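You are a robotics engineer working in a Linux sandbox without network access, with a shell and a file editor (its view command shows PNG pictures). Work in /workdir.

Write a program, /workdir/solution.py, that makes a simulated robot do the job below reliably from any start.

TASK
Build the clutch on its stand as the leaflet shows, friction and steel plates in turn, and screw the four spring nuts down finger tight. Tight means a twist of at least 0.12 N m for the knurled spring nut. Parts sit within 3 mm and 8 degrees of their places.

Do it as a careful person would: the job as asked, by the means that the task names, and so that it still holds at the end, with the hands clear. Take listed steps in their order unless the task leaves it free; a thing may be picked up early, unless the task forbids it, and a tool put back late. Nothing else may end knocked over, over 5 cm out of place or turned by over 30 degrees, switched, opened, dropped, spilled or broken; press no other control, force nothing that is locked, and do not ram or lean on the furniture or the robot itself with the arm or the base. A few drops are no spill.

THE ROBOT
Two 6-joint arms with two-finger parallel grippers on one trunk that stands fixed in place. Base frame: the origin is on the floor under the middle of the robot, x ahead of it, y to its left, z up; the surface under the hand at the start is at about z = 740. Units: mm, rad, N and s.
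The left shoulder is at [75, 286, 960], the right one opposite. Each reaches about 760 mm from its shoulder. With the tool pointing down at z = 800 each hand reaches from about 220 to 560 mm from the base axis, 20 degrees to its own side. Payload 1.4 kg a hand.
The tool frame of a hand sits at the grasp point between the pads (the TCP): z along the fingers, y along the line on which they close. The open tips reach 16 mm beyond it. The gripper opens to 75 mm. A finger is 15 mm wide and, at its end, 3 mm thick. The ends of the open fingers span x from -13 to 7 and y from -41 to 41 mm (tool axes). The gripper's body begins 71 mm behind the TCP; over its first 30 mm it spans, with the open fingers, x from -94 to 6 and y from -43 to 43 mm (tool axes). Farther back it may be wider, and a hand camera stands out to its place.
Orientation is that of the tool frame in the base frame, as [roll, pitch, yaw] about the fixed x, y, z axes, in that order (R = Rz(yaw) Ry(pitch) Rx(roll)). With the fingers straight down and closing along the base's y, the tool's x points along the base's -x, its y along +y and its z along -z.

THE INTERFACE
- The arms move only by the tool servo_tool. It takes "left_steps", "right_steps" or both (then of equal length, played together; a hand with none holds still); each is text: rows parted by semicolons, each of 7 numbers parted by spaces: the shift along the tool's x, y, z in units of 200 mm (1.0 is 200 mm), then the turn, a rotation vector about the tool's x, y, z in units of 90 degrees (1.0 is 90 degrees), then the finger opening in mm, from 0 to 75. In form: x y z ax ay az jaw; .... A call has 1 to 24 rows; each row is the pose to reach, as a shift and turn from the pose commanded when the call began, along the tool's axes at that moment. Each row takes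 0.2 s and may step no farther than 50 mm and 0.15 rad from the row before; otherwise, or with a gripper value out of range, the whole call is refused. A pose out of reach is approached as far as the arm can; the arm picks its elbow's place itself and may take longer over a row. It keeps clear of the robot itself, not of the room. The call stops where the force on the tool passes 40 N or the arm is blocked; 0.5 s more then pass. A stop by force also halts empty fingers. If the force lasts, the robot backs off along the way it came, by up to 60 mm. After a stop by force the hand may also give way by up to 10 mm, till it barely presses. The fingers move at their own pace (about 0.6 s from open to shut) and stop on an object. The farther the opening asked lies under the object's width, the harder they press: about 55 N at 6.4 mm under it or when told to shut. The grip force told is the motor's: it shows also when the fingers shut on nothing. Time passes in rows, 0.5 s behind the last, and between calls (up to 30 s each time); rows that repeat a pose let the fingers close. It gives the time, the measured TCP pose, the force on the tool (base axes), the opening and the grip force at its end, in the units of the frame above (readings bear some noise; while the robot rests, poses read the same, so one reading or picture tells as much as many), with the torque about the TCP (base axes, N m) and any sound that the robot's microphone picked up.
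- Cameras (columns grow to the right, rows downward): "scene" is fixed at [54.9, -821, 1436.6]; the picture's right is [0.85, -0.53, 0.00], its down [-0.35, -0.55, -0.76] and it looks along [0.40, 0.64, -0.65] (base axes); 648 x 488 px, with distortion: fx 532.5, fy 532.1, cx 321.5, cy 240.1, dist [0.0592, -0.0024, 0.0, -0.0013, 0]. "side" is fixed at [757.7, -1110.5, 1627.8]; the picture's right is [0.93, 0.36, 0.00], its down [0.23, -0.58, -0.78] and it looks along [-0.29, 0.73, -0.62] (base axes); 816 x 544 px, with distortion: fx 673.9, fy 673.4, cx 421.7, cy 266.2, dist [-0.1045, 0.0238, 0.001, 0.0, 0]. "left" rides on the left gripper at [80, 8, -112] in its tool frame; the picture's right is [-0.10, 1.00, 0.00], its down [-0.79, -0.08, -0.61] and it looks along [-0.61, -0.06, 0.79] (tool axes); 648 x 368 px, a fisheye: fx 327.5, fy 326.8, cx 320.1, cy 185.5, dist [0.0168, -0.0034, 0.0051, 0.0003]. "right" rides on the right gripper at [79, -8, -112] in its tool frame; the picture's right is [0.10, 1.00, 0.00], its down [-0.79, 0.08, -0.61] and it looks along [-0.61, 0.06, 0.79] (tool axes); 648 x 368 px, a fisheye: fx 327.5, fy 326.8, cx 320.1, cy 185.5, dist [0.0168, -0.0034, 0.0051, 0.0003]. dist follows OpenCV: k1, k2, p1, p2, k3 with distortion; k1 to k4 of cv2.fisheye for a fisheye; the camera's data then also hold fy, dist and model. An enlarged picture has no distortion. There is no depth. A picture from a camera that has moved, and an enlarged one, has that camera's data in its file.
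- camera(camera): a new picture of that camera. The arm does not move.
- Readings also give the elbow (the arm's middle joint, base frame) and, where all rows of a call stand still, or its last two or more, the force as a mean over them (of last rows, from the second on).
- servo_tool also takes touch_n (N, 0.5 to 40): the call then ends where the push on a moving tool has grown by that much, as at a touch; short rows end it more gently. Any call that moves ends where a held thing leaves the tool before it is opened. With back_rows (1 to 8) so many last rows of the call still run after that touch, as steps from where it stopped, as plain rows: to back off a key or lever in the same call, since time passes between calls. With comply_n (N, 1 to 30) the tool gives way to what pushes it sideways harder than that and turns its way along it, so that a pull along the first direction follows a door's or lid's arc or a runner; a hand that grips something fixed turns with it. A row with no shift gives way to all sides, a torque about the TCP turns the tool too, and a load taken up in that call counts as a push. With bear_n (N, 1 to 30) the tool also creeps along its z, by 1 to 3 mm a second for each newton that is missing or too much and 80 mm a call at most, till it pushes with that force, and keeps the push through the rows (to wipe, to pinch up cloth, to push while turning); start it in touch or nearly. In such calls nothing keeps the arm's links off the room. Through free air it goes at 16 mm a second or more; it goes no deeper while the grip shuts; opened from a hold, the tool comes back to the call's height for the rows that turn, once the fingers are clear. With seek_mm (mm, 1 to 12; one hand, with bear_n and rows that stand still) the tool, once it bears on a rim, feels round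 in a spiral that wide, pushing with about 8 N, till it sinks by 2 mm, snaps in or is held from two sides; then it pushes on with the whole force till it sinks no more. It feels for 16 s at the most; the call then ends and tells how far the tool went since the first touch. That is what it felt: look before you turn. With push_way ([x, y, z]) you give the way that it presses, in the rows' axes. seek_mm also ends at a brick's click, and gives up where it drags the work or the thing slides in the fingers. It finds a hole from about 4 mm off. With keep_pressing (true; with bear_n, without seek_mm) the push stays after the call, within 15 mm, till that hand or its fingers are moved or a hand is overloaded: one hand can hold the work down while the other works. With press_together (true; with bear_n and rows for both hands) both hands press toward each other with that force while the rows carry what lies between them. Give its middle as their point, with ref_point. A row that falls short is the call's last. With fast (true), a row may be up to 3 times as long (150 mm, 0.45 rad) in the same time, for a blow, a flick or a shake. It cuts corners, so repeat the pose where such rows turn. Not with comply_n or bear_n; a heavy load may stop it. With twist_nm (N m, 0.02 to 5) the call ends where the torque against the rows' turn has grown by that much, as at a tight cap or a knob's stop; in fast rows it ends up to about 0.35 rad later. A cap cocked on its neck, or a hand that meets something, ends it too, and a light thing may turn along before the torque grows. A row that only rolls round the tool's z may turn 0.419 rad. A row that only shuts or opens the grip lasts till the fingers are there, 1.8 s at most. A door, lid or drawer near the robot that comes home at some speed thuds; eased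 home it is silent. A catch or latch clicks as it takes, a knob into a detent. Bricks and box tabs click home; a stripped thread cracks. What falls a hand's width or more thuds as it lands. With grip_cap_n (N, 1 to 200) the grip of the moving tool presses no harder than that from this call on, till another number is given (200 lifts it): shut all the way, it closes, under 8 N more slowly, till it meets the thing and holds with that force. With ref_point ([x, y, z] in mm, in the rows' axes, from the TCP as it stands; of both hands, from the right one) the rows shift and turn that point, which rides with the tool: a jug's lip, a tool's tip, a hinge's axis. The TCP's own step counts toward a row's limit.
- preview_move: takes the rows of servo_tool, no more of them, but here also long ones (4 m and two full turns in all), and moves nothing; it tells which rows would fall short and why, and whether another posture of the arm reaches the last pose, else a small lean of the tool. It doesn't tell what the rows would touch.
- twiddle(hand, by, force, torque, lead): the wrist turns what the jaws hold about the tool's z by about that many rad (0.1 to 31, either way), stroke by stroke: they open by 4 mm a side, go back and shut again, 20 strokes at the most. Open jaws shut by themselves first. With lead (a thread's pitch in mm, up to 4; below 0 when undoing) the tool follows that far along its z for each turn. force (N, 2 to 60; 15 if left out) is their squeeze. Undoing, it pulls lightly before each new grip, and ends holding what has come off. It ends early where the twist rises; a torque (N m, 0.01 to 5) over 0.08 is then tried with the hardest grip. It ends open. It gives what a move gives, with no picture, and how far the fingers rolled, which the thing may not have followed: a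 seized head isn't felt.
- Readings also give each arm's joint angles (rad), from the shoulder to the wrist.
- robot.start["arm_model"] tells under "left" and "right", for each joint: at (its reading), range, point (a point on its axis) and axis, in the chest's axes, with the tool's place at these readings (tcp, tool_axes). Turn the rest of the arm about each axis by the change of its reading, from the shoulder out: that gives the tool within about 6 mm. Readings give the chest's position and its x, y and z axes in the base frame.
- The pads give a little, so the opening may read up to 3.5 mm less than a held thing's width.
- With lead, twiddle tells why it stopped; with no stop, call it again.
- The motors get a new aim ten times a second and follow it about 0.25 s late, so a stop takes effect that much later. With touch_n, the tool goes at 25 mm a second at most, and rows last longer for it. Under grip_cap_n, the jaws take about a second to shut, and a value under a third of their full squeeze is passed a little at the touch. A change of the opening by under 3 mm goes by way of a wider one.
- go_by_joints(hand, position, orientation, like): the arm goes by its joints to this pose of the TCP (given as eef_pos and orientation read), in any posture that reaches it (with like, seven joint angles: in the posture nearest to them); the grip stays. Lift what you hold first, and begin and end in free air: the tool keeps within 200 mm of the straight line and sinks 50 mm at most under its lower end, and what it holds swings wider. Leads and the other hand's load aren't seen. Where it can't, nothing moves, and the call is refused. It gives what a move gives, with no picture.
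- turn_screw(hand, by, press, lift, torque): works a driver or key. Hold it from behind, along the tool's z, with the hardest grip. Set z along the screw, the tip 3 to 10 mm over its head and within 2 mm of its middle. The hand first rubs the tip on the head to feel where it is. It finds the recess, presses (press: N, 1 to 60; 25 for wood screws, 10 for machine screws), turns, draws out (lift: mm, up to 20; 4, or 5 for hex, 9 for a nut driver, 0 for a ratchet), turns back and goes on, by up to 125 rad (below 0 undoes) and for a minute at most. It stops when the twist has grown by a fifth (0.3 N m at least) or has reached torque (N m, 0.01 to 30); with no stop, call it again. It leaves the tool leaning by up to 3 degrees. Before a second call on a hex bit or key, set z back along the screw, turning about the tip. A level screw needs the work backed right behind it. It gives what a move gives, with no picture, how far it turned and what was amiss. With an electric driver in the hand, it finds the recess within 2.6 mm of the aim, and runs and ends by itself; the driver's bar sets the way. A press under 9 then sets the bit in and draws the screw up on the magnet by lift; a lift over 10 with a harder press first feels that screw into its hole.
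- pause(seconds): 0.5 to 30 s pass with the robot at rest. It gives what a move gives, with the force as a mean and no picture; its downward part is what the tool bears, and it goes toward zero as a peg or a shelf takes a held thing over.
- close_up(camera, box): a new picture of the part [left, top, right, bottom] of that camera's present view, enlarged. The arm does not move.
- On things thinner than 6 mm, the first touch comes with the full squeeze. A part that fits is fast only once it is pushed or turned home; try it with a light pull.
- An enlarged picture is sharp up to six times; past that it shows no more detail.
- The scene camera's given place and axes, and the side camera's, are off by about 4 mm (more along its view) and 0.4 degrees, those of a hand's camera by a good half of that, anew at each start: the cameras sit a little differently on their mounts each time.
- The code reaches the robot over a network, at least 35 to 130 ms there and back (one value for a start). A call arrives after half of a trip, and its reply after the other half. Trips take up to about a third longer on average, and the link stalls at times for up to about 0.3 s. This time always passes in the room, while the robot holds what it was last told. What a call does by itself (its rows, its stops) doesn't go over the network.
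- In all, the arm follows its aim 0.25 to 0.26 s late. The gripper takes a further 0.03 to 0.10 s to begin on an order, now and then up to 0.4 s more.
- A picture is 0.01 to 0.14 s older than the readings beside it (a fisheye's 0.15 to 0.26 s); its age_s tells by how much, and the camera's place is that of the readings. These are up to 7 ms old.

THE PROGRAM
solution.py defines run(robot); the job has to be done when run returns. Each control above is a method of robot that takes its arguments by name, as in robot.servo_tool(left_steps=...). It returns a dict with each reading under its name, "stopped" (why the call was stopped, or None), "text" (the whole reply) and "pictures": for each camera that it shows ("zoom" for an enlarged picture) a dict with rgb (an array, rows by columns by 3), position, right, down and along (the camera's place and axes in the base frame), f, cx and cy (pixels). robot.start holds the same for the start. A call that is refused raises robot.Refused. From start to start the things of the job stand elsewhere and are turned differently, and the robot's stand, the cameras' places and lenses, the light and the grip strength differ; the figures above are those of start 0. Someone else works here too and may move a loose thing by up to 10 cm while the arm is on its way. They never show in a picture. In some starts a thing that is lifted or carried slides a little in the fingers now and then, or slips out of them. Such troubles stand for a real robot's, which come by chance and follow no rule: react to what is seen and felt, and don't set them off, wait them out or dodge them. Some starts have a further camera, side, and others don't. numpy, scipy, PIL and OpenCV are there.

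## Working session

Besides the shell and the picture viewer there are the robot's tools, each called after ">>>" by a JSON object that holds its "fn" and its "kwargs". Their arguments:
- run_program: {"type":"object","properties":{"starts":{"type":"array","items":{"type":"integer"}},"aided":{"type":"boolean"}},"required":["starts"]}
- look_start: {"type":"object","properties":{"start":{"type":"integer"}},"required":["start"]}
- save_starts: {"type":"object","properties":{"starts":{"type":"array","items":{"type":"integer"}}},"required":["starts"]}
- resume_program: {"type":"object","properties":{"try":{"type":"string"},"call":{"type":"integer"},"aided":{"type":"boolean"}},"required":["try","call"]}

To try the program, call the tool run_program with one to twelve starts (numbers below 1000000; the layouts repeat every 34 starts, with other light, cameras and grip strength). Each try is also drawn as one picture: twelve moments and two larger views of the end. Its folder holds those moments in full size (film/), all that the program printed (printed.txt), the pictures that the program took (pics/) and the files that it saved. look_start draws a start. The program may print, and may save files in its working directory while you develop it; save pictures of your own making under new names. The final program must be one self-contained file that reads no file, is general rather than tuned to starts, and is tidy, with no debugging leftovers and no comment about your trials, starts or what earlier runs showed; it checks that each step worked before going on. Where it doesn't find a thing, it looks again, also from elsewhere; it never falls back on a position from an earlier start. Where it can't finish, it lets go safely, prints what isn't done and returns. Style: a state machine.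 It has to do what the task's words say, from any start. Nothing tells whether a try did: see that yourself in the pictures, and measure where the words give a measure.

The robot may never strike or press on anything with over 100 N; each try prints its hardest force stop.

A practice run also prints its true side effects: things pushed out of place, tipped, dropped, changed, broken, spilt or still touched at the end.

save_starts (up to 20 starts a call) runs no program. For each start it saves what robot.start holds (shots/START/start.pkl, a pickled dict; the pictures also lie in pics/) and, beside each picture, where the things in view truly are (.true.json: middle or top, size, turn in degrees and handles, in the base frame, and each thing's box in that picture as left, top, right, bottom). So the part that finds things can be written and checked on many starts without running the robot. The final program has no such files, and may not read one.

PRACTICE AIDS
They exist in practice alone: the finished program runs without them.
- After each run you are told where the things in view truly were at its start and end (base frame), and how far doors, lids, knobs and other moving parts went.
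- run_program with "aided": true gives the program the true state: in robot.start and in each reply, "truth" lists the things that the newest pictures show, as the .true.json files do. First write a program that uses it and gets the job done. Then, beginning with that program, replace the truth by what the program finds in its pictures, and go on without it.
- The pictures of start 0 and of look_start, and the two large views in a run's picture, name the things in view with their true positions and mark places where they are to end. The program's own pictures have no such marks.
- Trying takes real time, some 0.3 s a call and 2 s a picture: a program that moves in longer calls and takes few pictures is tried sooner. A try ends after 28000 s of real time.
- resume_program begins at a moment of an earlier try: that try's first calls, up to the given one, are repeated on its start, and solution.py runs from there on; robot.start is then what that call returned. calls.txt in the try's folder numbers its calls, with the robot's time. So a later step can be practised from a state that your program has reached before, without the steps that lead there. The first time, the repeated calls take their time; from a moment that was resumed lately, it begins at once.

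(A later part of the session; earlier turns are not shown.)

```bash
cd /workdir && cat src/j_job.py
```

```text
# ---------------------------------------------------------------------------
# The job, as a state machine. Each state's method returns the next state.
# ---------------------------------------------------------------------------

class State(Enum):
    PREPARE = auto()  # learn how the cameras and arms sit, and where the stand is
    SURVEY = auto()   # look over the bench for the parts
    CHOOSE = auto()   # choose the next part, the arm and the grasp
    LOOK = auto()     # look closely at that part and what is about it
    PICK = auto()     # take it
    STAGE = auto()    # set it down where it can be taken better
    FIT = auto()      # put it in its place on the stand
    CHECK = auto()    # see whether it sits there
    SCREW = auto()    # turn a nut down till it is tight
    RECOVER = auto()  # get the hand free after a trouble
    FINISH = auto()   # let go, clear the hands away and report
    DONE = auto()


class Job(Fitter):
    PATIENCE = 14  # troubles borne in one step

    def __init__(self, robot):
        super().__init__(robot)
        self.plan = None
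        self.placed = None  # the part that was let go on the stand, until it is seen to sit there
        self.tight = False  # whether that part is a nut whose twist has risen
        self.fresh = []     # the parts in the last close look
        self.hints = []     # places at which to look first for a lost part
        self.misses = []    # the grasps that were tried in this step
        self.troubles = self.looks = self.surveys = 0

    @property
    def step(self):
        return STEPS[len(self.room.built)]

    def known(self, kind):
        return [part for part in self.room.loose if part.kind is kind]

    def lacking(self, kind):
        return len(self.known(kind)) < sum(step.kind is kind for step in STEPS[len(self.room.built):])

    def run(self, state=State.PREPARE):
        while state is not State.DONE:
            state = self.advance(state)

    def advance(self, state):
        try:
            state = getattr(self, state.name.lower())()
        except (Trouble, self.robot.Refused) as trouble:
            print("%s: %s" % (state.name.capitalize(), trouble))
            self.troubles += 1
            state = State.RECOVER
        return State.FINISH if self.troubles > self.PATIENCE and state is not State.DONE else state

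    def prepare(self):
        if not self.sightings:
            for arm in self.arms:
                arm.find_fingers()
            self.use(self.arms[1 - self.troubles % 2])
            self.find_stand()
        self.room.leaflet = UNSEEN_LEAFLET
        for arm in sorted(self.arms, key=lambda arm: arm is not self.arm):
            self.use(arm)
            self.calibrate()
        return State.SURVEY

    def glance(self, point, distance, yaw=None):
        """A wide picture of the bench about a point, or None if the arm can't get there."""
        try:
            self.face(point, distance, yaw, 0, 75)
        except Unreachable:
            return None
        view = self.arm.look()
        if self.home(view, self.room.fixture, point, [10, 10, 4, 1, 1, 1.5], 25, 1.5) and not self.surveys:
            self.sightings.append((self.arm, self.arm.links, inv(view.eye), point, 0.5))
        return view

    def notice(self, view):
        """Takes what a picture shows into the list of loose parts. Tells which parts are new in it."""
        room, found = self.room, detect(view, self.room)
        for part in room.loose:
            if plain(view, part) and not (part is self.placed or part.fallen):
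                part.match /= 2
        parts, room.loose = distinct(found + room.loose), []
        for part in parts:
            if part.match > 0.2 and self.lacking(part.kind) or part.match > 0.5 and not part.on_stand:
                room.loose.append(part)
        for kind in filter(self.lacking, LARGE * bool(self.surveys)):
            found += fallen_part(view, room, kind)
            room.loose += [part for part in found if part.kind is kind and part.fallen]
        return [part for part in found if part in room.loose]

    def viewpoints(self):
        """Where to look, and with which arm: at the hints and the clutch, then along the bench."""
        for point, distance in [(hint, 330) for hint in self.hints] + [(30 * EZ, 230)] * bool(self.room.built):
            for yaw in (-35, 35):
                arm = min(self.arms, key=lambda arm: norm(arm.span(point)) - 100 * (arm is self.arm))
                yield arm, point, distance, arm.bearing(point) + yaw
        xs, ys, distance = ((-245, -90, 70), (80, 240, 400), 280) if self.surveys else ((-165, 30), (110, 330), 370)
        yaw = (0, 35, -35)[self.surveys % 3]
        for arm in sorted(self.arms, key=lambda arm: arm is not self.arm):
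            for k, y in enumerate(ys):
                for x in xs[::(-1) ** k]:
                    yield arm, np.array([x, y if arm is self.left else -y, BOARD_TOP]), distance, yaw

    def survey(self):
        views = []
        for arm, point, distance, yaw in self.viewpoints():
            self.use(arm)
            view = self.glance(point, distance, yaw)
            if view and not self.surveys:
                views.append(view)
            elif view:
                self.fresh = self.notice(view) * (self.looks > 1)
                if not any(self.lacking(step.kind) for step in STEPS):
                    break
        if views:
            self.adjust()
            self.room.leaflet = find_leaflet(views) or UNSEEN_LEAFLET
            for view in views:
                self.notice(view)
        self.hints, self.surveys = [], self.surveys + 1
        return State.CHOOSE

    def candidates(self):
        """Lists of the parts to take next, the most urgent first."""
        room, due = self.room, self.known(self.step.kind)
        if room.astray:
            yield room.astray
            return
        if self.step.kind is BASKET and self.troubles < 5:
            yield [part for part in room.loose if not part.kind.large and part.middle[0] > -20
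                   and norm(part.middle) < 200 and hemmed_in(self.arms, room, part)]
        yield [part for part in due if part.fallen]
        yield due
        yield [part for part in room.loose if part not in due and any(
            norm(part.middle - other.middle) < part.kind.radius + other.kind.radius + 45 for other in due)]

    def choose(self):
        if len(self.room.built) == len(STEPS):
            return State.FINISH
        for parts in self.candidates():
            plans = [make_plan(self.room, arm, self.builder, self.step, part, self.misses)
                     for part in parts for arm in self.arms]
            plans = [plan for plan in plans if plan.grasp]
            if plans:
                break
        else:
            print("Choose: no %s is seen within reach" % self.step.kind.name)
            self.troubles += 3
            return State.CHECK if self.placed else State.SURVEY

        def ready(plan):
            return plan.part is self.placed or plan.part in self.fresh and plan.arm is self.arm

        self.plan = max(plans, key=lambda plan: plan.rating + 3 * self.looks * ready(plan) + 2 * (plan.arm is self.arm))
        return State.PICK if ready(self.plan) else State.LOOK

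    def look(self):
        part, large = self.plan.part, self.plan.part.kind.large
        self.looks += 1
        self.troubles += self.looks > 4
        self.use(self.plan.arm)
        self.face(part.middle, 230 if large else 200, hand_yaw(part.T @ self.plan.grasp.local), 5, 75)
        view = self.arm.look(part.middle, 100 if large else 75)
        self.home(view, self.room.fixture, part.middle, [8, 8, 3, 0.5, 0.5, 1], 14, 1)
        self.room.loose.remove(part)
        self.fresh = self.notice(view)
        if any(other.kind is part.kind and norm(other.middle - part.middle) < 100 for other in self.fresh):
            return State.CHOOSE
        self.hints = [part.middle]
        return State.SURVEY

    def pick(self):
        plan = self.plan
        self.looks, self.fresh = 0, []
        self.misses.append((plan.arm, plan.part.T @ plan.grasp.local))
        self.troubles += len(self.misses) > 4
        self.use(plan.arm)
        self.take(plan.part, plan.grasp)
        if not self.held:
            self.fresh = [plan.part]
            self.withdraw()
            return State.CHOOSE
        self.placed = None
        self.lift()
        return State.FIT if plan.spot is None else State.STAGE

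    def stage(self):
        arm, room = self.arm, self.room
        arm.frame = arm.calibrated
        self.held.T = arm.tool @ self.hold
        spots = free_spots(room, arm, self.builder, self.held)
        spot, _ = best_spot(room, arm, spots, self.held, self.hold, self.width)
        if spot is None:
            spot = any_spot(room, arm, spots, self.held, self.hold)
        self.set_down(spot)
        return State.CHOOSE

    def fit(self):
        arm, room, step = self.arm, self.room, self.step

        def tool(height):
            return raised(step.datum(room), height - step.seat) @ place @ inv(self.hold)

        arm.frame = arm.calibrated
        place, rating = best_place(room, arm, step, self.hold, self.width, -1)
        if rating > 0:
            vantage = tool(room.top + APPROACH)
            if step.kind in (BASKET, HUB, PRESSURE_PLATE):
                asides = [pose((0, y, z)) for z in (-6, -25, -45) for y in (115, -115, 90, -90)]
                vantage = self.first_clear(vantage @ asides)
            self.go(vantage)
            arm.settle(vantage, tries=1)
            self.see_hold()
            self.see_site(step.mate)
            place, rating = best_place(room, arm, step, self.hold, self.width, -1, place)
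        if rating <= 0:
            return State.STAGE
        above = tool(room.top + APPROACH)
        if norm(step_to(arm.tool, above) * [1, 1, 1, 100, 100, 100]) > 15:
            arm.rush(arm.line(raised(above, 3), 3))
            arm.settle(above, tries=1)
        if step.kind.large:
            arm.settle(tool(room.top + 8), (1.5, 2.5), tries=3)

        heights = np.arange(step.release[0], step.release[1] + 0.1, 0.5)
        clear = room.space([tool(height) for height in heights], hand_points(self.width + 2 * LET_GO)) > 1.2
        release, seat = heights[clear.argmax() if clear.any() else -1], step.datum(room) @ place
        if step.gate is None:
            self.line_up(raised(seat, release + 1 - step.seat), step.within, 0)
        else:
            self.enter(step, seat, release)
        self.leave(LET_GO)
        self.withdraw()
        return State.CHECK

    def leave(self, gap):
        """Lets go of the part over the stand."""
        part = self.held
        part.T, part.match = self.step.seat_near(self.room, self.arm.tool @ self.hold), 1
        self.let_go(gap)
        self.room.loose.append(part)
        self.placed, self.tight = part, False

    def check(self):
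        room, step, part = self.room, self.step, self.placed
        least, unscrewed, fits = 0.18 if step.kind.large else 0.25, step.kind is NUT and not self.tight, []
        distance, tilt = (200, 10) if step.kind.large else (160, 25)
        for turn in (0, 45, -45):
            self.face(part.middle, distance, self.arm.bearing(part.middle) + turn, tilt, 75)
            view = self.see_site()
            view.neighbours, seat = room.assembly, step.seat_near(room, part.T)
            fit = find_placed(view, step, seat, unscrewed)
            if fit.match > least and sits(step, seat, fit.T, unscrewed):
                return self.go_on(seat, fit.T, unscrewed)
            fits.append(fit)
        fit = best_of(fits)
        if fit.match <= least:
            room.loose.remove(part)
            self.placed, self.hints = None, [seat[:3, 3]]
            raise Trouble("the %s is not to be seen in its place" % step.kind.name)
        print("Check: the %s is not seated" % step.kind.name)
        self.troubles += 1
        if self.tight and sits(step, seat, fit.T, True):
            return self.go_on(seat, fit.T, True)
        part.T = fit.T
        return State.CHOOSE

    def go_on(self, seat, T, unscrewed):
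        """The next state, when the placed part is seen at T to be as it should."""
        part = self.placed
        if unscrewed:
            part.T = raised(seat, T[2, 3] - seat[2, 3])
            return State.SCREW
        part.T = pose((*T[:2, 3], seat[2, 3])) @ spin(yaw_of(T)) if part.kind in (BASKET, HUB) else seat
        self.room.loose.remove(part)
        self.room.built.append(part)
        self.placed, self.misses, self.troubles = None, [], 0
        return State.CHOOSE

    def screw(self):
        nut = self.placed
        ways = [(arm, tilt, *sweep(self.room, arm, nut.middle, tilt)) for arm in self.arms for tilt in range(0, 41, 10)]
        arm, tilt, first, last = max(ways, key=lambda way: way[2] - way[3] - way[1] / 2 + 20 * (way[0] is self.arm))
        angle = first - last
        if angle < 15:
            raise Trouble("the hand has no room to turn the nut")
        self.use(arm)
        arm.frame, self.tight = arm.calibrated, False
        post = self.straddle(nut, (first + last) / 2, tilt)
        start = nut_pose(post, first, tilt)
        for _ in range(int(360 * (nut.T[2, 3] - self.step.seat) / PITCH / angle)):
            if self.stroke(start, post, angle, self.LIGHT_GRIP, 17, fast=True):
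                break
        for _ in range(int(1000 / angle)):
            if "torque" in self.stroke(start, post, min(angle, 90), 0, 4, twist_nm=self.TWIST):
                self.tight = True
                break
        arm.grip(self.CLEAR_OF_NUT)
        nut.T = raised(nut.T, self.step.seat - nut.T[2, 3])
        self.withdraw()
        self.troubles += not self.tight
        return State.CHECK

    def recover(self):
        self.fresh = []
        if self.held:
            self.arm.grip(self.arm.jaw)
            self.held.T = self.arm.tool @ self.hold
            if not self.holding() and self.held.on_stand and self.held.kind is self.step.kind:
                self.leave(WIDE_GAP)
            elif not self.holding():
                self.hints = [np.r_[self.held.middle[:2], BOARD_TOP]]
                self.let_go(WIDE_GAP)
        elif self.placed and self.placed.kind is NUT:
            self.arm.grip(self.CLEAR_OF_NUT)
        self.withdraw()
        if self.held:
            return State.STAGE
        if self.placed:
            return State.CHECK
        if any(self.sighted(arm) < 2 for arm in self.arms):
            return State.PREPARE
        return State.SURVEY if self.hints or not self.surveys else State.CHOOSE

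    def finish(self):
        for action in [self.stage] * self.holding() + [self.withdraw, self.stand_back]:
            try:
                action()
            except (Trouble, self.robot.Refused) as trouble:
                print("Finish: %s" % trouble)
        left = [step.kind.name for step in STEPS[len(self.room.built):]]
        print("Not fitted: %s." % ", ".join(left) if left else "The clutch is built and its four nuts are tight.")
        return State.DONE


def run(robot):
    Job(robot).run()
```

```bash
cd /workdir && cat src/d_arm.py && cat src/g_plan.py
```

```text
# ---------------------------------------------------------------------------
# One arm: soft joints with friction, read at the motors, and a camera on the hand.
# ---------------------------------------------------------------------------

class Trouble(Exception):
    """A step did not work out."""


class Unreachable(Trouble):
    """The arm can't get to a pose, and has not tried."""


class Arm:
    FRICTION = np.array([0.33, 0.9, 0.8, 0.7, 0.45, 0.4]) * DEG  # how far each joint trails its aim
    QUIVER = np.array([0.35, 0.9, -0.75, 0.6, 0.45, 0.4]) * DEG  # a wobble that frees the joints of it
    BACKLASH = np.array([0.14, 0, 0, 0, 0, 0.08]) * DEG          # how far each link trails its motor
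    SWING = 2, 2, 1.7, 1.4, 1.1, 0.7, 0
    WIDE = 140, 0, 507, 367

    def __init__(self, robot, side):
        start = robot.start
        self.robot, self.side = robot, side
        self.chain = Chain(start["arm_model"][side], np.array(start["chest position"]))
        self.q = self.chain.zero
        self.play, self.sag = np.zeros(6), np.zeros(6)
        self.read(start)
        self.aim = self.q.copy()
        self.jaw = float(np.clip(self.opening, 0, 75))
        self.offsets = np.zeros(6)
        self.gains = np.ones(3)  # that undo the camera's colour cast
        self.calibrated = self.frame = pose((-480, 0, -766))
        picture = start["pictures"].get(side) or robot.camera(camera=side)["pictures"][side]
        self.mount = inv(self.chain.tool(self.q)) @ eye_of(picture)
        self.lens = picture["f"], np.array([picture["cx"], picture["cy"]]), np.array(picture["rgb"].shape[1::-1])

    def read(self, reply):
        R = Rotation.from_euler("xyz", reply[self.side + "_orientation"]).as_matrix()
        rough = np.array(reply[self.side + "_joint angles"])[Chain.JOINTS]
        q, reached = self.chain.solve(pose(reply[self.side + "_eef_pos"], R)[None], rough)
        q = q[0] if reached[0] and np.abs(q[0] - rough).max() < DEG else rough
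        self.play = np.clip(self.play - (q - self.q), -self.BACKLASH, self.BACKLASH)
        self.q = q
        self.opening = reply[self.side + "_opening"]
        self.squeeze = reply[self.side + "_gripper_force"]
        self.force = np.array(reply[self.side + "_ft_force"])
        self.torque = np.array(reply[self.side + "_ft_torque"])

    @property
    def links(self):
        return self.q + self.play

    @property
    def tool(self):
        return self.tool_at(self.links)

    def tool_at(self, links):
        return self.frame @ self.chain.tool(links + self.offsets)

    def span(self, point):
        """The level vector from the arm's base to the point."""
        return (point - carry(self.frame, self.chain.points[0])) * (1, 1, 0)

    def bearing(self, point):
        dx, dy, _ = self.span(point)
        return np.arctan2(dy, dx) / DEG

    def solve(self, targets, seed=None):
        """Link angles that bring the true tool to the targets, and the degrees to spare at the limits."""
        targets = inv(self.frame) @ np.array(targets).reshape(-1, 4, 4)
        q, reached = self.chain.solve(targets, None if seed is None else seed + self.offsets)
        q -= self.offsets
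        elbow = self.chain.frames(q)[1][:, 1:4]
        bend = np.arccos((unit(elbow[:, 1] - elbow[:, 0]) * unit(elbow[:, 2] - elbow[:, 1])).sum(1).clip(-1, 1))
        spare = np.minimum(np.minimum(q - self.chain.low, self.chain.high - q).min(1) / DEG - 3,
                           np.interp(bend / DEG, [12, 24, 54, 100], [-2, 0, 10, 40]))
        return q, np.where(reached, spare, -90)

    def angles_for(self, targets):
        for seed in (self.links, None):
            q, spare = self.solve(targets, seed)
            if spare.min() > -2:
                return q
        raise Unreachable("a pose is out of reach")

    def rows(self, aims, fast):
        """Pairs of a joint aim and an opening, split into steps that one row can make."""
        rows, last, limit = [], self.aim, np.array([47, 0.14]) * (3 if fast else 1)
        for aim, jaw in aims:
            count = 1
            while True:
                piece = np.linspace(last, aim, count + 1)
                T = self.chain.tool(piece)
                step = inv(T[:-1]) @ T[1:]
                length = max(norm(step[:, :3, 3], axis=1).max() / limit[0],
                             norm(rotvec(step[:, :3, :3]), axis=1).max() / limit[1])
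                if length <= 1:
                    break
                count = max(count + 1, int(count * length))
            rows += [(q, jaw) for q in piece[1:]]
            last = aim
        return rows

    def send(self, aims, jaws=None, **options):
        """Plays joint aims as rows, passing over a few that fall short. Tells why it stopped, if it did."""
        rows = list(zip(aims, np.broadcast_to(self.jaw if jaws is None else np.clip(jaws, 0, 75), len(aims))))
        shortfalls = 0
        while rows and shortfalls < 7:
            rows = self.rows(rows, options.get("fast"))
            goals, openings = map(np.array, zip(*rows[:24]))
            steps = inv(self.chain.tool(self.aim)) @ self.chain.tool(goals)
            numbers = np.c_[steps[:, :3, 3] / 200, rotvec(steps[:, :3, :3]) / (np.pi / 2), openings]
            text = "; ".join(" ".join("%.6f" % x for x in row) for row in numbers)
            reply = self.robot.servo_tool(**{self.side + "_steps": text}, **options)
            self.read(reply)
            short = re.search(r"out of reach.*?row (\d+)", reply["text"])
            self.aim, self.jaw = self.q.copy() if reply["stopped"] or short else goals[-1], openings[-1]
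            if reply["stopped"]:
                return reply["stopped"]
            rows = rows[int(short[1]) if short else 24:]
            shortfalls += bool(short)
        return "the arm can't get there" if rows else None

    def move(self, aims, jaws=None, **options):
        stopped = self.send(aims, jaws, **options)
        if stopped:
            raise Trouble(stopped)

    def grip(self, jaw, **options):
        self.move([self.aim] * 2, jaw, **options)

    def line(self, target, count):
        """Link angles along the straight line to target."""
        start = self.tool
        return self.angles_for([nudged(start, step_to(start, target) * k / count) for k in range(1, count + 1)])

    def rush(self, path, jaw=None):
        """Goes along the link angles to within a few mm, aiming beyond each by the joints' friction."""
        path = np.array(path)
        ways = np.clip(np.diff(np.vstack([self.links, path]), axis=0) / (0.5 * DEG), -1, 1)
        self.move(np.repeat(path + self.sag + ways * self.FRICTION, 2, axis=0), jaw)

    def quiver(self, path, jaw=None):
        """Goes along the link angles, one to a row, with a wobble that dies away at the end."""
        swing = np.r_[np.full(len(path), self.SWING[0]), self.SWING]
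        swing[-2::-2] *= -1
        path = np.vstack([path] + [path[-1]] * len(self.SWING))
        self.move(path + self.sag + swing[:, None] * self.QUIVER, jaw)
        self.play = np.zeros(6)

    def glide(self, target, jaw=None, pace=10):
        """Goes straight toward target, and tells how far from it the tool came to rest."""
        self.quiver(self.line(target, int(np.clip(norm(target[:3, 3] - self.tool[:3, 3]) / pace + 1, 1, 16))), jaw)
        return self.tool[:3, 3] - target[:3, 3]

    def settle(self, target, within=(0.8, 1.0), jaw=None, tries=4, gain=0.6):
        """Comes to within so many mm, level and in height, of a target in free air."""
        goal = self.angles_for([target])[0]
        for _ in range(tries):
            long_way = norm(target[:3, 3] - self.tool[:3, 3]) > 8
            miss = self.glide(target, jaw)
            if norm(miss) > 50:
                raise Trouble("something is in the hand's way")
            self.aim = self.aim - (0.9 if norm(miss) > 5 else 0.25 if long_way else gain) * (goal - self.links)
            if norm(miss[:2]) < within[0] and abs(miss[2]) < within[1]:
                break
        return miss

    def nodded(self, links, height):
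        """The link angles after the shoulder alone has raised the tool by height."""
        reach = norm(self.span(self.tool_at(links)[:3, 3])) - 20
        return links - np.eye(6)[1] * height / reach

    def poised(self, tool, height):
        """The pose from which a dip by height leads to the tool pose."""
        return self.tool_at(self.nodded(self.angles_for([tool])[0], height))

    def dip(self, depth, slack=True):
        """Lowers the tool by the shoulder alone, so that friction holds the other joints where they are."""
        before = self.tool[2, 3]
        first = self.aim + np.eye(6)[1] * self.FRICTION[1] * slack
        self.move(np.linspace(first, self.nodded(first, -depth), 5))
        return before - self.tool[2, 3]

    def sink(self, height):
        """Dips the tool to a height, or till it rests on something. Tells how far above that height it is."""
        self.dip(max(self.tool[2, 3] - height - 1.2, 0))
        if self.tool[2, 3] > height + 1:
            self.dip(min(self.tool[2, 3] - height + 0.5, 4), False)
        return self.tool[2, 3] - height

    def lower(self, target):
        """Goes straight down to target, stage by stage and with no wobble, as far as nothing holds the tool up."""
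        path = self.line(target, int(max(self.tool[2, 3] - target[2, 3], 0) / 6) + 1)
        ways = np.clip((path[-1] - self.links) / (0.5 * DEG), -1, 1)
        for q in path:
            self.move([q + self.sag + ways * self.FRICTION] * 2)
            if self.tool[2, 3] > self.tool_at(q)[2, 3] + 7:
                break

    def ease(self):
        """Takes the shoulder's push off what the tool rests on, without raising the tool."""
        aim = self.aim.copy()
        aim[1] = min(aim[1], self.q[1] + self.sag[1] + self.FRICTION[1] / 2)
        self.move([aim] * 2)

    def arc(self, start, centre, angle, pace):
        """Joint aims that swing the tool from start about the upright line through centre, pace degrees a row."""
        angles = np.linspace(0, angle, max(int(np.ceil(abs(angle) / pace)), 1) + 1)
        path = self.angles_for([turned(start, a, centre) for a in angles])
        return list(path + np.clip(np.gradient(path, axis=0) / (0.4 * DEG), -1, 1) * self.FRICTION)

    def look(self, point=None, radius=None):
        """An enlarged picture of the ball about point, or of the middle of the camera's view."""
        tool = self.tool
        eye, box = tool @ self.mount, self.WIDE
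        if point is not None:
            f, centre, size = self.lens
            local = carry(inv(eye), point)
            middle = centre + f * np.arctan2(norm(local[:2]), local[2]) * unit(local[:2])
            half = np.clip(f * np.arctan(radius / norm(local)), 54, size[1] / 2 - 1)
            middle = np.clip(middle, half, size - 1 - half)
            box = np.r_[middle - half, middle + half]
        picture = self.robot.close_up(camera=self.side, box=[int(x) for x in box])["pictures"]["zoom"]
        hand = [(shape, tool @ T) for shape, T in fingers(self.opening) + alone(PALM)]
        return View(picture, eye, hand + [(TRUNK, self.frame)], self.gains)

    def find_fingers(self):
        """Learns from the open fingers' outline how the camera sits on the hand."""
        view = self.look()
        view.eye, view.hand, body = self.mount, [], fingers(75)
        rough = scan(view, body, [ORIGIN], 7, 0.5)[0]
        fit = refine(view, body, rough.T, ORIGIN, [3, 3, 3, 0.3, 0.3, 0.3], (6, 4, 3, 2, 2))
        if fit.match > 0.4:
            self.mount = inv(fit.T) @ self.mount
        return fit.match > 0.4


# ---------------------------------------------------------------------------
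# Planning: the leaflet's steps, how to take hold of a part, and where to bring it.
# ---------------------------------------------------------------------------

class Step:
    """One part to fit, with the heights of its underside.

    seat: where it belongs. gate: where it meets the rim that it has to pass, if it is held
    till then. release: the range in which to let it go. within: how well to aim, in mm.
    mate: the part whose place and turn it has to follow.
    """

    def __init__(self, kind, seat, gate, release, within, mate=None):
        self.kind, self.seat, self.gate, self.release, self.within, self.mate = kind, seat, gate, release, within, mate

    def datum(self, room):
        T = next((part.T for part in room.fitted(self.mate)), ORIGIN)
        return pose((*T[:2, 3], self.seat)) @ spin(yaw_of(T))

    def places(self, room):
        """The places that are free for the part, in the datum's frame."""
        if self.kind not in (SPRING, NUT):
            return [ORIGIN]
        places = [pose((*post, 0)) for post in POSTS]
        return [T for T in places
                if all(norm((self.datum(room) @ T - part.T)[:2, 3]) > 12 for part in room.fitted(self.kind))]

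    def fittings(self, room):
        """Each free place in each turn at which the part fits there."""
        turns = np.arange(0, 360, 15 if self.kind is BASKET else self.kind.period or 15)
        return np.array([place @ spin(turn) for place in self.places(room) for turn in turns])

    def seat_near(self, room, T):
        """The free seat that is nearest to the pose T."""
        return min(self.datum(room) @ self.fittings(room),
                   key=lambda seat: norm((seat - T)[:2, 3]) + abs(wrap(yaw_of(seat) - yaw_of(T))) / 10)


STEPS = [
    Step(BUSH, 10, 39, (11.5, 20), 0.8),
    Step(BASKET, 10, 28.5, (11.5, 15), 1.5),
    Step(WASHER, 28.2, 39, (31.5, 36), 1.2),
    Step(HUB, 19.3, 39, (21, 25), 1.2),
    Step(FRICTION_PLATE, 22.8, None, (39.5, 47), 1.0, BASKET),
    Step(STEEL_PLATE, 25.6, None, (39.5, 47), 1.0, HUB),
    Step(FRICTION_PLATE, 27.3, None, (39.5, 47), 1.0, BASKET),
    Step(STEEL_PLATE, 30.1, None, (39.5, 47), 1.0, HUB),
    Step(FRICTION_PLATE, 32, None, (39.5, 47), 1.0, BASKET),
    Step(PRESSURE_PLATE, 35, 71.8, (55, 66), 1.2, HUB),
    Step(BEARING, 47.2, 52, (49.5, 53.5), 0.7, HUB),
    *[Step(SPRING, 42, 71.8, (44, 58), 1.3, HUB)] * 4,
    *[Step(NUT, 62, 71.8, (67, 67), 0.7, HUB)] * 4,
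    Step(PIN, 44, 54.7, (45, 51), 0.6, BEARING),
]

TILTS = -25, -12, 0, 15, 30, 38, 45
APPROACH = 16   # how high over the clutch a part is brought in
GAP = 5.5       # between each open finger and the part that it is about to take
LET_GO = 2.5    # between each finger and a part that it has fitted
WIDE_GAP = 8    # between each finger and a part that it has set down
RIGHTING = {BUSH: 28, SPRING: 20, NUT: 28, BEARING: 35, WASHER: 35, PIN: 8}  # let go at this tilt, it still stands up


class Grasp:
    """A tool pose in a part's frame, the part's width between the pads, and what speaks against it."""

    def __init__(self, local, width, gap, handicap):
        self.local, self.width, self.handicap = local, width, handicap
        self.opening = min(75, width + 2 * gap)


class Plan:
    """Which arm takes which part, and how. spot is the tool pose that sets it down, if it isn't to be fitted yet."""

    def __init__(self, rating, arm, part, grasp=None, spot=None):
        self.rating, self.arm, self.part, self.grasp, self.spot = rating, arm, part, grasp, spot


def hand_tilt(T):
    return np.arctan2(-T[..., 2, 0], -T[..., 2, 2]) / DEG


def hand_yaw(T):
    return np.arctan2(-T[..., 0, 1], T[..., 1, 1]) / DEG


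def pinches(part, cramped):
    """Where a part can be pinched as it lies: the point, the hand's yaw, the width, the reach and the skew."""
    kind, yaw, tilt = part.kind, yaw_of(part.T), tilt_of(part.T)
    if kind in PLATES:
        rims = [(0, 47.35, 15.1), (22.5, 44.65, 9.7)] if kind is FRICTION_PLATE else [(15, 42.8, 13.2), (0, 44.4, 10)]
        return [(carry(part.T @ spin(a), (radius, 0, kind.pinch)), yaw + a + turn, width, kind.reach, 0)
                for first, radius, width in rims for a in np.arange(first, 360, kind.period) for turn in (-90, 90)]
    point = carry(part.T, EZ * kind.pinch) if part.upright or kind is PIN else part.middle
    if part.upright or tilt > 165:
        yaws = np.arange(0, 360, 7.5 if cramped else 15)
        if kind is HUB or kind is PRESSURE_PLATE and not cramped:
            yaws = yaw + np.arange(45 * (kind is HUB), 360, 90)
        elif kind is WASHER:
            yaws = yaws[abs(wrap(yaws, 90)) < 20]
        reach = kind.reach if part.upright else min(kind.reach, point[2] - part.skin[:, 2].min() - 1.3)
        return [(point, a, kind.width, reach, 0) for a in yaws]
    found = [(point, part.heading + turn + skew, kind.width, 5, abs(skew))
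             for turn in (0, 180) for skew in (0, -14, 14, -28, 28)[:5 if cramped else 1]]
    if abs(tilt - 90) < 20:
        found += [(part.middle, part.heading + turn, kind.height, 5, 0) for turn in (-90, 90)]
    return found


def grasps(part, cramped):
    """The ways to take a part; where it is cramped, also shallower, off centre or with less of a gap."""
    kind, ways, tilts = part.kind, [(0, 0, GAP)], TILTS
    if kind.large:
        part = Part(kind, levelled(part.T))
    if cramped:
        tall = kind.height - kind.pinch + kind.reach > 9 if part.upright else abs(tilt_of(part.T) - 90) > 25
        ways = [(up, along, gap) for up in (0, 2.5, 6)[:2 + tall] for along in (0, -3, 3)[:1 if kind.large else 3]
                for gap in (GAP, 3.5)]
        tilts += (-18, 22, 50)
    back, found = inv(part.T), []
    for point, yaw, width, reach, skew in pinches(part, cramped):
        level = carry(spin(yaw), EX)
        for tilt in tilts:
            tool = hand_pose(point, yaw, tilt) @ pose(-pinch_point(tilt, reach))
            found += [Grasp(back @ pose(up * EZ + along * level) @ tool, width, gap + skew / 14,
                            skew / 5 + (up + abs(along)) / 2) for up, along, gap in ways]
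    return found


def rate(room, arm, poses, opening, floor=-np.inf):
    """How good each tool pose is: by clearance, reach to spare and an easy posture. Below 0 it won't do."""
    poses = np.array(poses)
    opening = np.broadcast_to(opening, len(poses))
    spare, space = arm.solve(poses)[1], np.full(len(poses), -10.0)
    for jaw in set(opening[spare > 0]):
        some = (spare > 0) & (opening == jaw)
        space[some] = room.space(poses[some], hand_points(jaw), floor)
    askew = np.abs(wrap(hand_yaw(poses) - arm.bearing(poses[0, :3, 3]))) / 60 + np.abs(hand_tilt(poses) - 15) / 25
    return np.where(space > 0, 5 + 2.5 * np.minimum(space, 4) + np.minimum(spare, 12) / 4 - askew, space - 1)


def rated_grasps(room, arm, part, cramped):
    """The grasps that the arm can make: (rating, tool pose, grasp)."""
    ways = grasps(part, cramped)
    tools = part.T @ np.array([grasp.local for grasp in ways])
    floor = floor_at(part.middle) if part.kind is WASHER else room.support(part.kind, part.middle, not part.upright)
    ratings = rate(room, arm, tools, [grasp.opening for grasp in ways], floor)
    eyes = (raised(tools, 12) @ arm.mount)[:, :3, 3]
    blind = room.from_body(part.middle + np.linspace(0, 1, 15)[:, None] * (eyes - part.middle)[:, None]).min(1) < 0
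    return [(rating - grasp.handicap - 6 * hidden, tool, grasp)
            for rating, hidden, tool, grasp in zip(ratings, blind, tools, ways) if rating > 0]


def hemmed_in(arms, room, part):
    """Whether the clutch, once it is built, will be in the way of taking the part."""
    later = copy(room)
    later.loose = []
    later.built = [Part(step.kind, raised(place, step.seat)) for step in set(STEPS) for place in step.places(Room())]
    return all(rating < 13 for arm in arms for rating, _, _ in rated_grasps(later, arm, part, False))


def best_place(room, arm, step, hold, width, margin, favourite=None):
    """The place and turn, in the datum's frame, at which the arm best fits a part that it holds so; and its rating."""
    places = step.fittings(room)
    tools = raised(step.datum(room), step.release[1] - step.seat) @ places @ inv(hold)
    spare = arm.solve(raised(tools, room.top + APPROACH - step.release[1]))[1]
    rating = np.where(spare > margin, rate(room, arm, tools, width + 2 * LET_GO) * np.clip(0.5 + spare / 20, 0, 1), -10)
    best = np.argmax(rating + 4 * (rating > 0) * [np.array_equal(place, favourite) for place in places])
    return places[best], rating[best]


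def free_spots(room, arm, builder, part):
    """Clear places on the board that both arms reach, with ratings; the best few."""
    grid = np.array([(x, y, BOARD_TOP + 2.0) for x in range(-195, 70, 15) for y in range(-405, 410, 15)])
    room_for = part.kind.radius + (4 if part.kind.large else 16)
    disc = np.vstack([hoop(r, 0, 12) for r in np.linspace(3, room_for, 4)])
    space = np.minimum(room.clearance(grid[:, None] + disc, BOARD_TOP), -beside(BOARD, grid) - room_for)
    free = (space > 4) & ((grid[:, 0] < -60) | (norm(grid, axis=1) > 140))
    grid, rating = grid[free], np.minimum(space[free], 20) / 5
    if not len(grid):
        return []
    top, tilts = EZ * 70, np.array([0, 15, 30, 45])
    reached = builder.solve([hand_pose(top, builder.bearing(top), tilt) for tilt in tilts])[1] > 5 - tilts / 4.4
    for hand, tilt in ((builder, tilts[reached.argmax()]), (arm, 45)):
        poses = np.array([hand_pose(point + 15 * EZ, hand.bearing(point), tilt) for point in grid])
        spare = np.minimum(hand.solve(poses)[1], room.space(poses, HAND_BODY))
        rating += np.where(spare > 0, np.minimum(spare, 15) / 4, -20)
    rating -= norm(grid - part.middle, axis=1) / 120
    spots = []
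    for k in np.argsort(-rating):
        if rating[k] > -8 and len(spots) < 6 and all(norm(grid[k] - point) > 50 for point, _ in spots):
            spots.append((grid[k] - 2 * EZ, rating[k]))
    return spots


def best_spot(room, arm, spots, part, hold, width):
    """The tool pose that best sets down a part held so, and its rating.

    It is best left standing. One that lies may also be laid along the arm, to be stood up from there.
    """
    kind, poses, bonuses = part.kind, [], []
    for tilt in [hand_tilt(levelled(part.T) @ inv(hold))] if kind.large else [*range(-30, 48, 5), 48]:
        tool = hand_pose((0, 0, 0), 0, tilt)
        T = tool @ hold
        lean = Part(kind, T).lean
        if lean < RIGHTING.get(kind, 5):
            bonus, yaws = np.full(7, 6 - 2.5 * lean / RIGHTING.get(kind, 5)), np.linspace(-90, 90, 7)
        elif 66 < lean < 116 and not part.upright:
            turns = np.array([160, 180, 200] + [-20, 0, 20] * (kind in ALIKE) + [115, 245, 90, 270])
            bonus, yaws = -2 - abs(lean - 88) / 10 - abs(wrap(turns, 180)) / 15, turns - Part(kind, T).heading
        else:
            continue
        bottom = carry(T, kind.skin)[:, 2].min()
        drop = max(0.0, bottom - carry(tool, hand_points(0))[:, 2].min())
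        foot = np.r_[Part(kind, T).middle[:2], bottom - drop]
        for point, rating in spots if drop < 4.5 else ():
            poses += [pose(point) @ spin(arm.bearing(point) + yaw) @ pose(-foot) @ tool for yaw in yaws]
            bonuses += list(bonus + rating / 2 - drop / 3)
    if not poses:
        return None, -np.inf
    rating = rate(room, arm, poses, width + 2 * WIDE_GAP, BOARD_TOP)
    rating = np.where(rating > 0, rating / 2 + bonuses, -np.inf)
    return poses[rating.argmax()], rating.max()


def any_spot(room, arm, spots, part, hold):
    """A tool pose that sets down a part held so, however it then comes to lie."""
    for point, _ in spots:
        for tilt in (hand_tilt(part.T @ inv(hold)), 15, 30, 0):
            tool = hand_pose(point, arm.bearing(point), tilt)
            bottom = carry(tool, np.vstack([hand_points(0), carry(hold, part.kind.skin)]))[:, 2].min()
            tool = pose(np.r_[(point - Part(part.kind, tool @ hold).middle)[:2], point[2] - bottom]) @ tool
            if rate(room, arm, [tool], 40, BOARD_TOP)[0] > 0:
                return tool
    raise Unreachable("there is no place to set the %s down" % part.kind.name)


def shortlist(room, arm, part, cramped, misses):
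    """The best grasp of each sort, best first. Grasps like those that went wrong count for less."""
    def like(tool, other):
        return norm((tool - other)[:3, 3]) < 15 and abs(wrap(hand_yaw(tool) - hand_yaw(other), 180)) < 25

    rated = [(rating - 4 * sum(hand is arm and like(tool, other) for hand, other in misses), tool, grasp)
             for rating, tool, grasp in rated_grasps(room, arm, part, cramped)]
    sorts = {}
    for rating, tool, grasp in sorted(rated, key=lambda entry: -entry[0]):
        side = round(grasp.local[:3, 3] @ grasp.local[:3, 1] / 45) if part.upright else round(hand_yaw(tool) / 45)
        sorts.setdefault((round(hand_tilt(tool)), grasp.width, side), (rating, grasp))
    return list(sorts.values())


def make_plan(room, arm, builder, step, part, misses):
    """The best that the arm can do with the part: fit it in this step, or else bring it to where that is easier."""
    best, spots, at_stand = Plan(-np.inf, arm, part), None, copy(arm)
    at_stand.frame = arm.calibrated
    for cramped in (False, True):
        choices = shortlist(room, arm, part, cramped, misses)
        for rating, grasp in choices if (part.upright or part.kind.large) and part.kind is step.kind else ():
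            if rating + 10 > best.rating:
                placing = best_place(room, at_stand, step, inv(grasp.local), grasp.width, 1)[1]
                if placing > 0 and min(rating, placing + 3) + 10 > best.rating:
                    best = Plan(min(rating, placing + 3) + 10, arm, part, grasp)
        for rating, grasp in choices[:14] if best.rating < 19 else ():
            spots = free_spots(room, arm, builder, part) if spots is None else spots
            spot, setting = best_spot(room, arm, spots, part, inv(grasp.local), grasp.width)
            if 0.6 * rating + 0.5 * setting > best.rating:
                best = Plan(0.6 * rating + 0.5 * setting, arm, part, grasp, spot)
        if best.grasp and choices and choices[0][0] > 13:
            break
    return best


def nut_pose(post, yaw, tilt):
    """The tool pose whose pads cover a nut over all of its way down the stud at post."""
    return hand_pose((*post[:2], 69), yaw, tilt) @ pose(-pinch_point(tilt, 5))


def sweep(room, arm, post, tilt):
    """The first and the last yaw of the longest clockwise turn that the hand can make about a nut."""
    yaws = arm.bearing(post) + np.arange(75, -76, -7.5)
    poses = np.array([nut_pose(post, yaw, tilt) for yaw in yaws])
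    good = (rate(room, arm, poses, NUT.width + 9) > 9) & (arm.solve(raised(poses, APPROACH))[1] > 2)
    runs = [(a, b) for a in range(len(yaws)) for b in range(a, len(yaws)) if good[a:b + 1].all()]
    return yaws[list(max(runs, key=lambda run: run[1] - run[0], default=(10, 10)))]


def find_placed(view, step, seat, unscrewed):
    """The part that was let go over its seat, at whatever height and whichever way up it has come to rest."""
    def near(guess):
        fit = locate(view, alone(kind.shape), guess, [3, 3, 3, 3, 3, 4], 5, turns, tries=3)
        fit.T = steadied(view, kind, fit.T, seat)
        real = fit.T[2, 3] > step.seat - 3.5 and (kind.large or has_colour(view, Part(kind, fit.T)) > 0.1)
        return fit if real else Fit(seat)

    kind, turns = step.kind, (-4, 0, 4) if step.kind.period else (0,)
    fit = best_of(near(raised(seat, height)) for height in np.arange(0, (step.gate or 45) - step.seat + 5, 5))
    if kind.large and not sits(step, seat, fit.T, False):
        level = raised(seat, fit.T[2, 3] - step.seat)
        tips = [np.r_[0, 0, 0, carry(spin(way), 7 * DEG * EX)] for way in range(0, 360, 45)]
        fit = best_of([fit] + [near(nudged(level, tip)) for tip in tips])
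    elif kind is PIN:
        on_its_head = near(flipped(PIN, raised(fit.T, PIN_STEM)))
        fit = on_its_head if on_its_head.match > max(0.3, 0.8 * fit.match) else fit
    elif unscrewed and fit.T[2, 3] < step.seat + 3 and knurl(view, fit.T) < -0.3:
        fit.T = flipped(NUT, fit.T)
    return fit


def sits(step, seat, T, unscrewed):
    """Whether a part at T is in its seat; or on its way there, if it is a nut that is yet to be screwed down."""
    high = step.gate - 1.5 if unscrewed else step.seat + 2.5
    return norm((T - seat)[:2, 3]) < 2.5 and T[2, 3] < high and tilt_of(T) < (6 if step.kind.large else 9)
```

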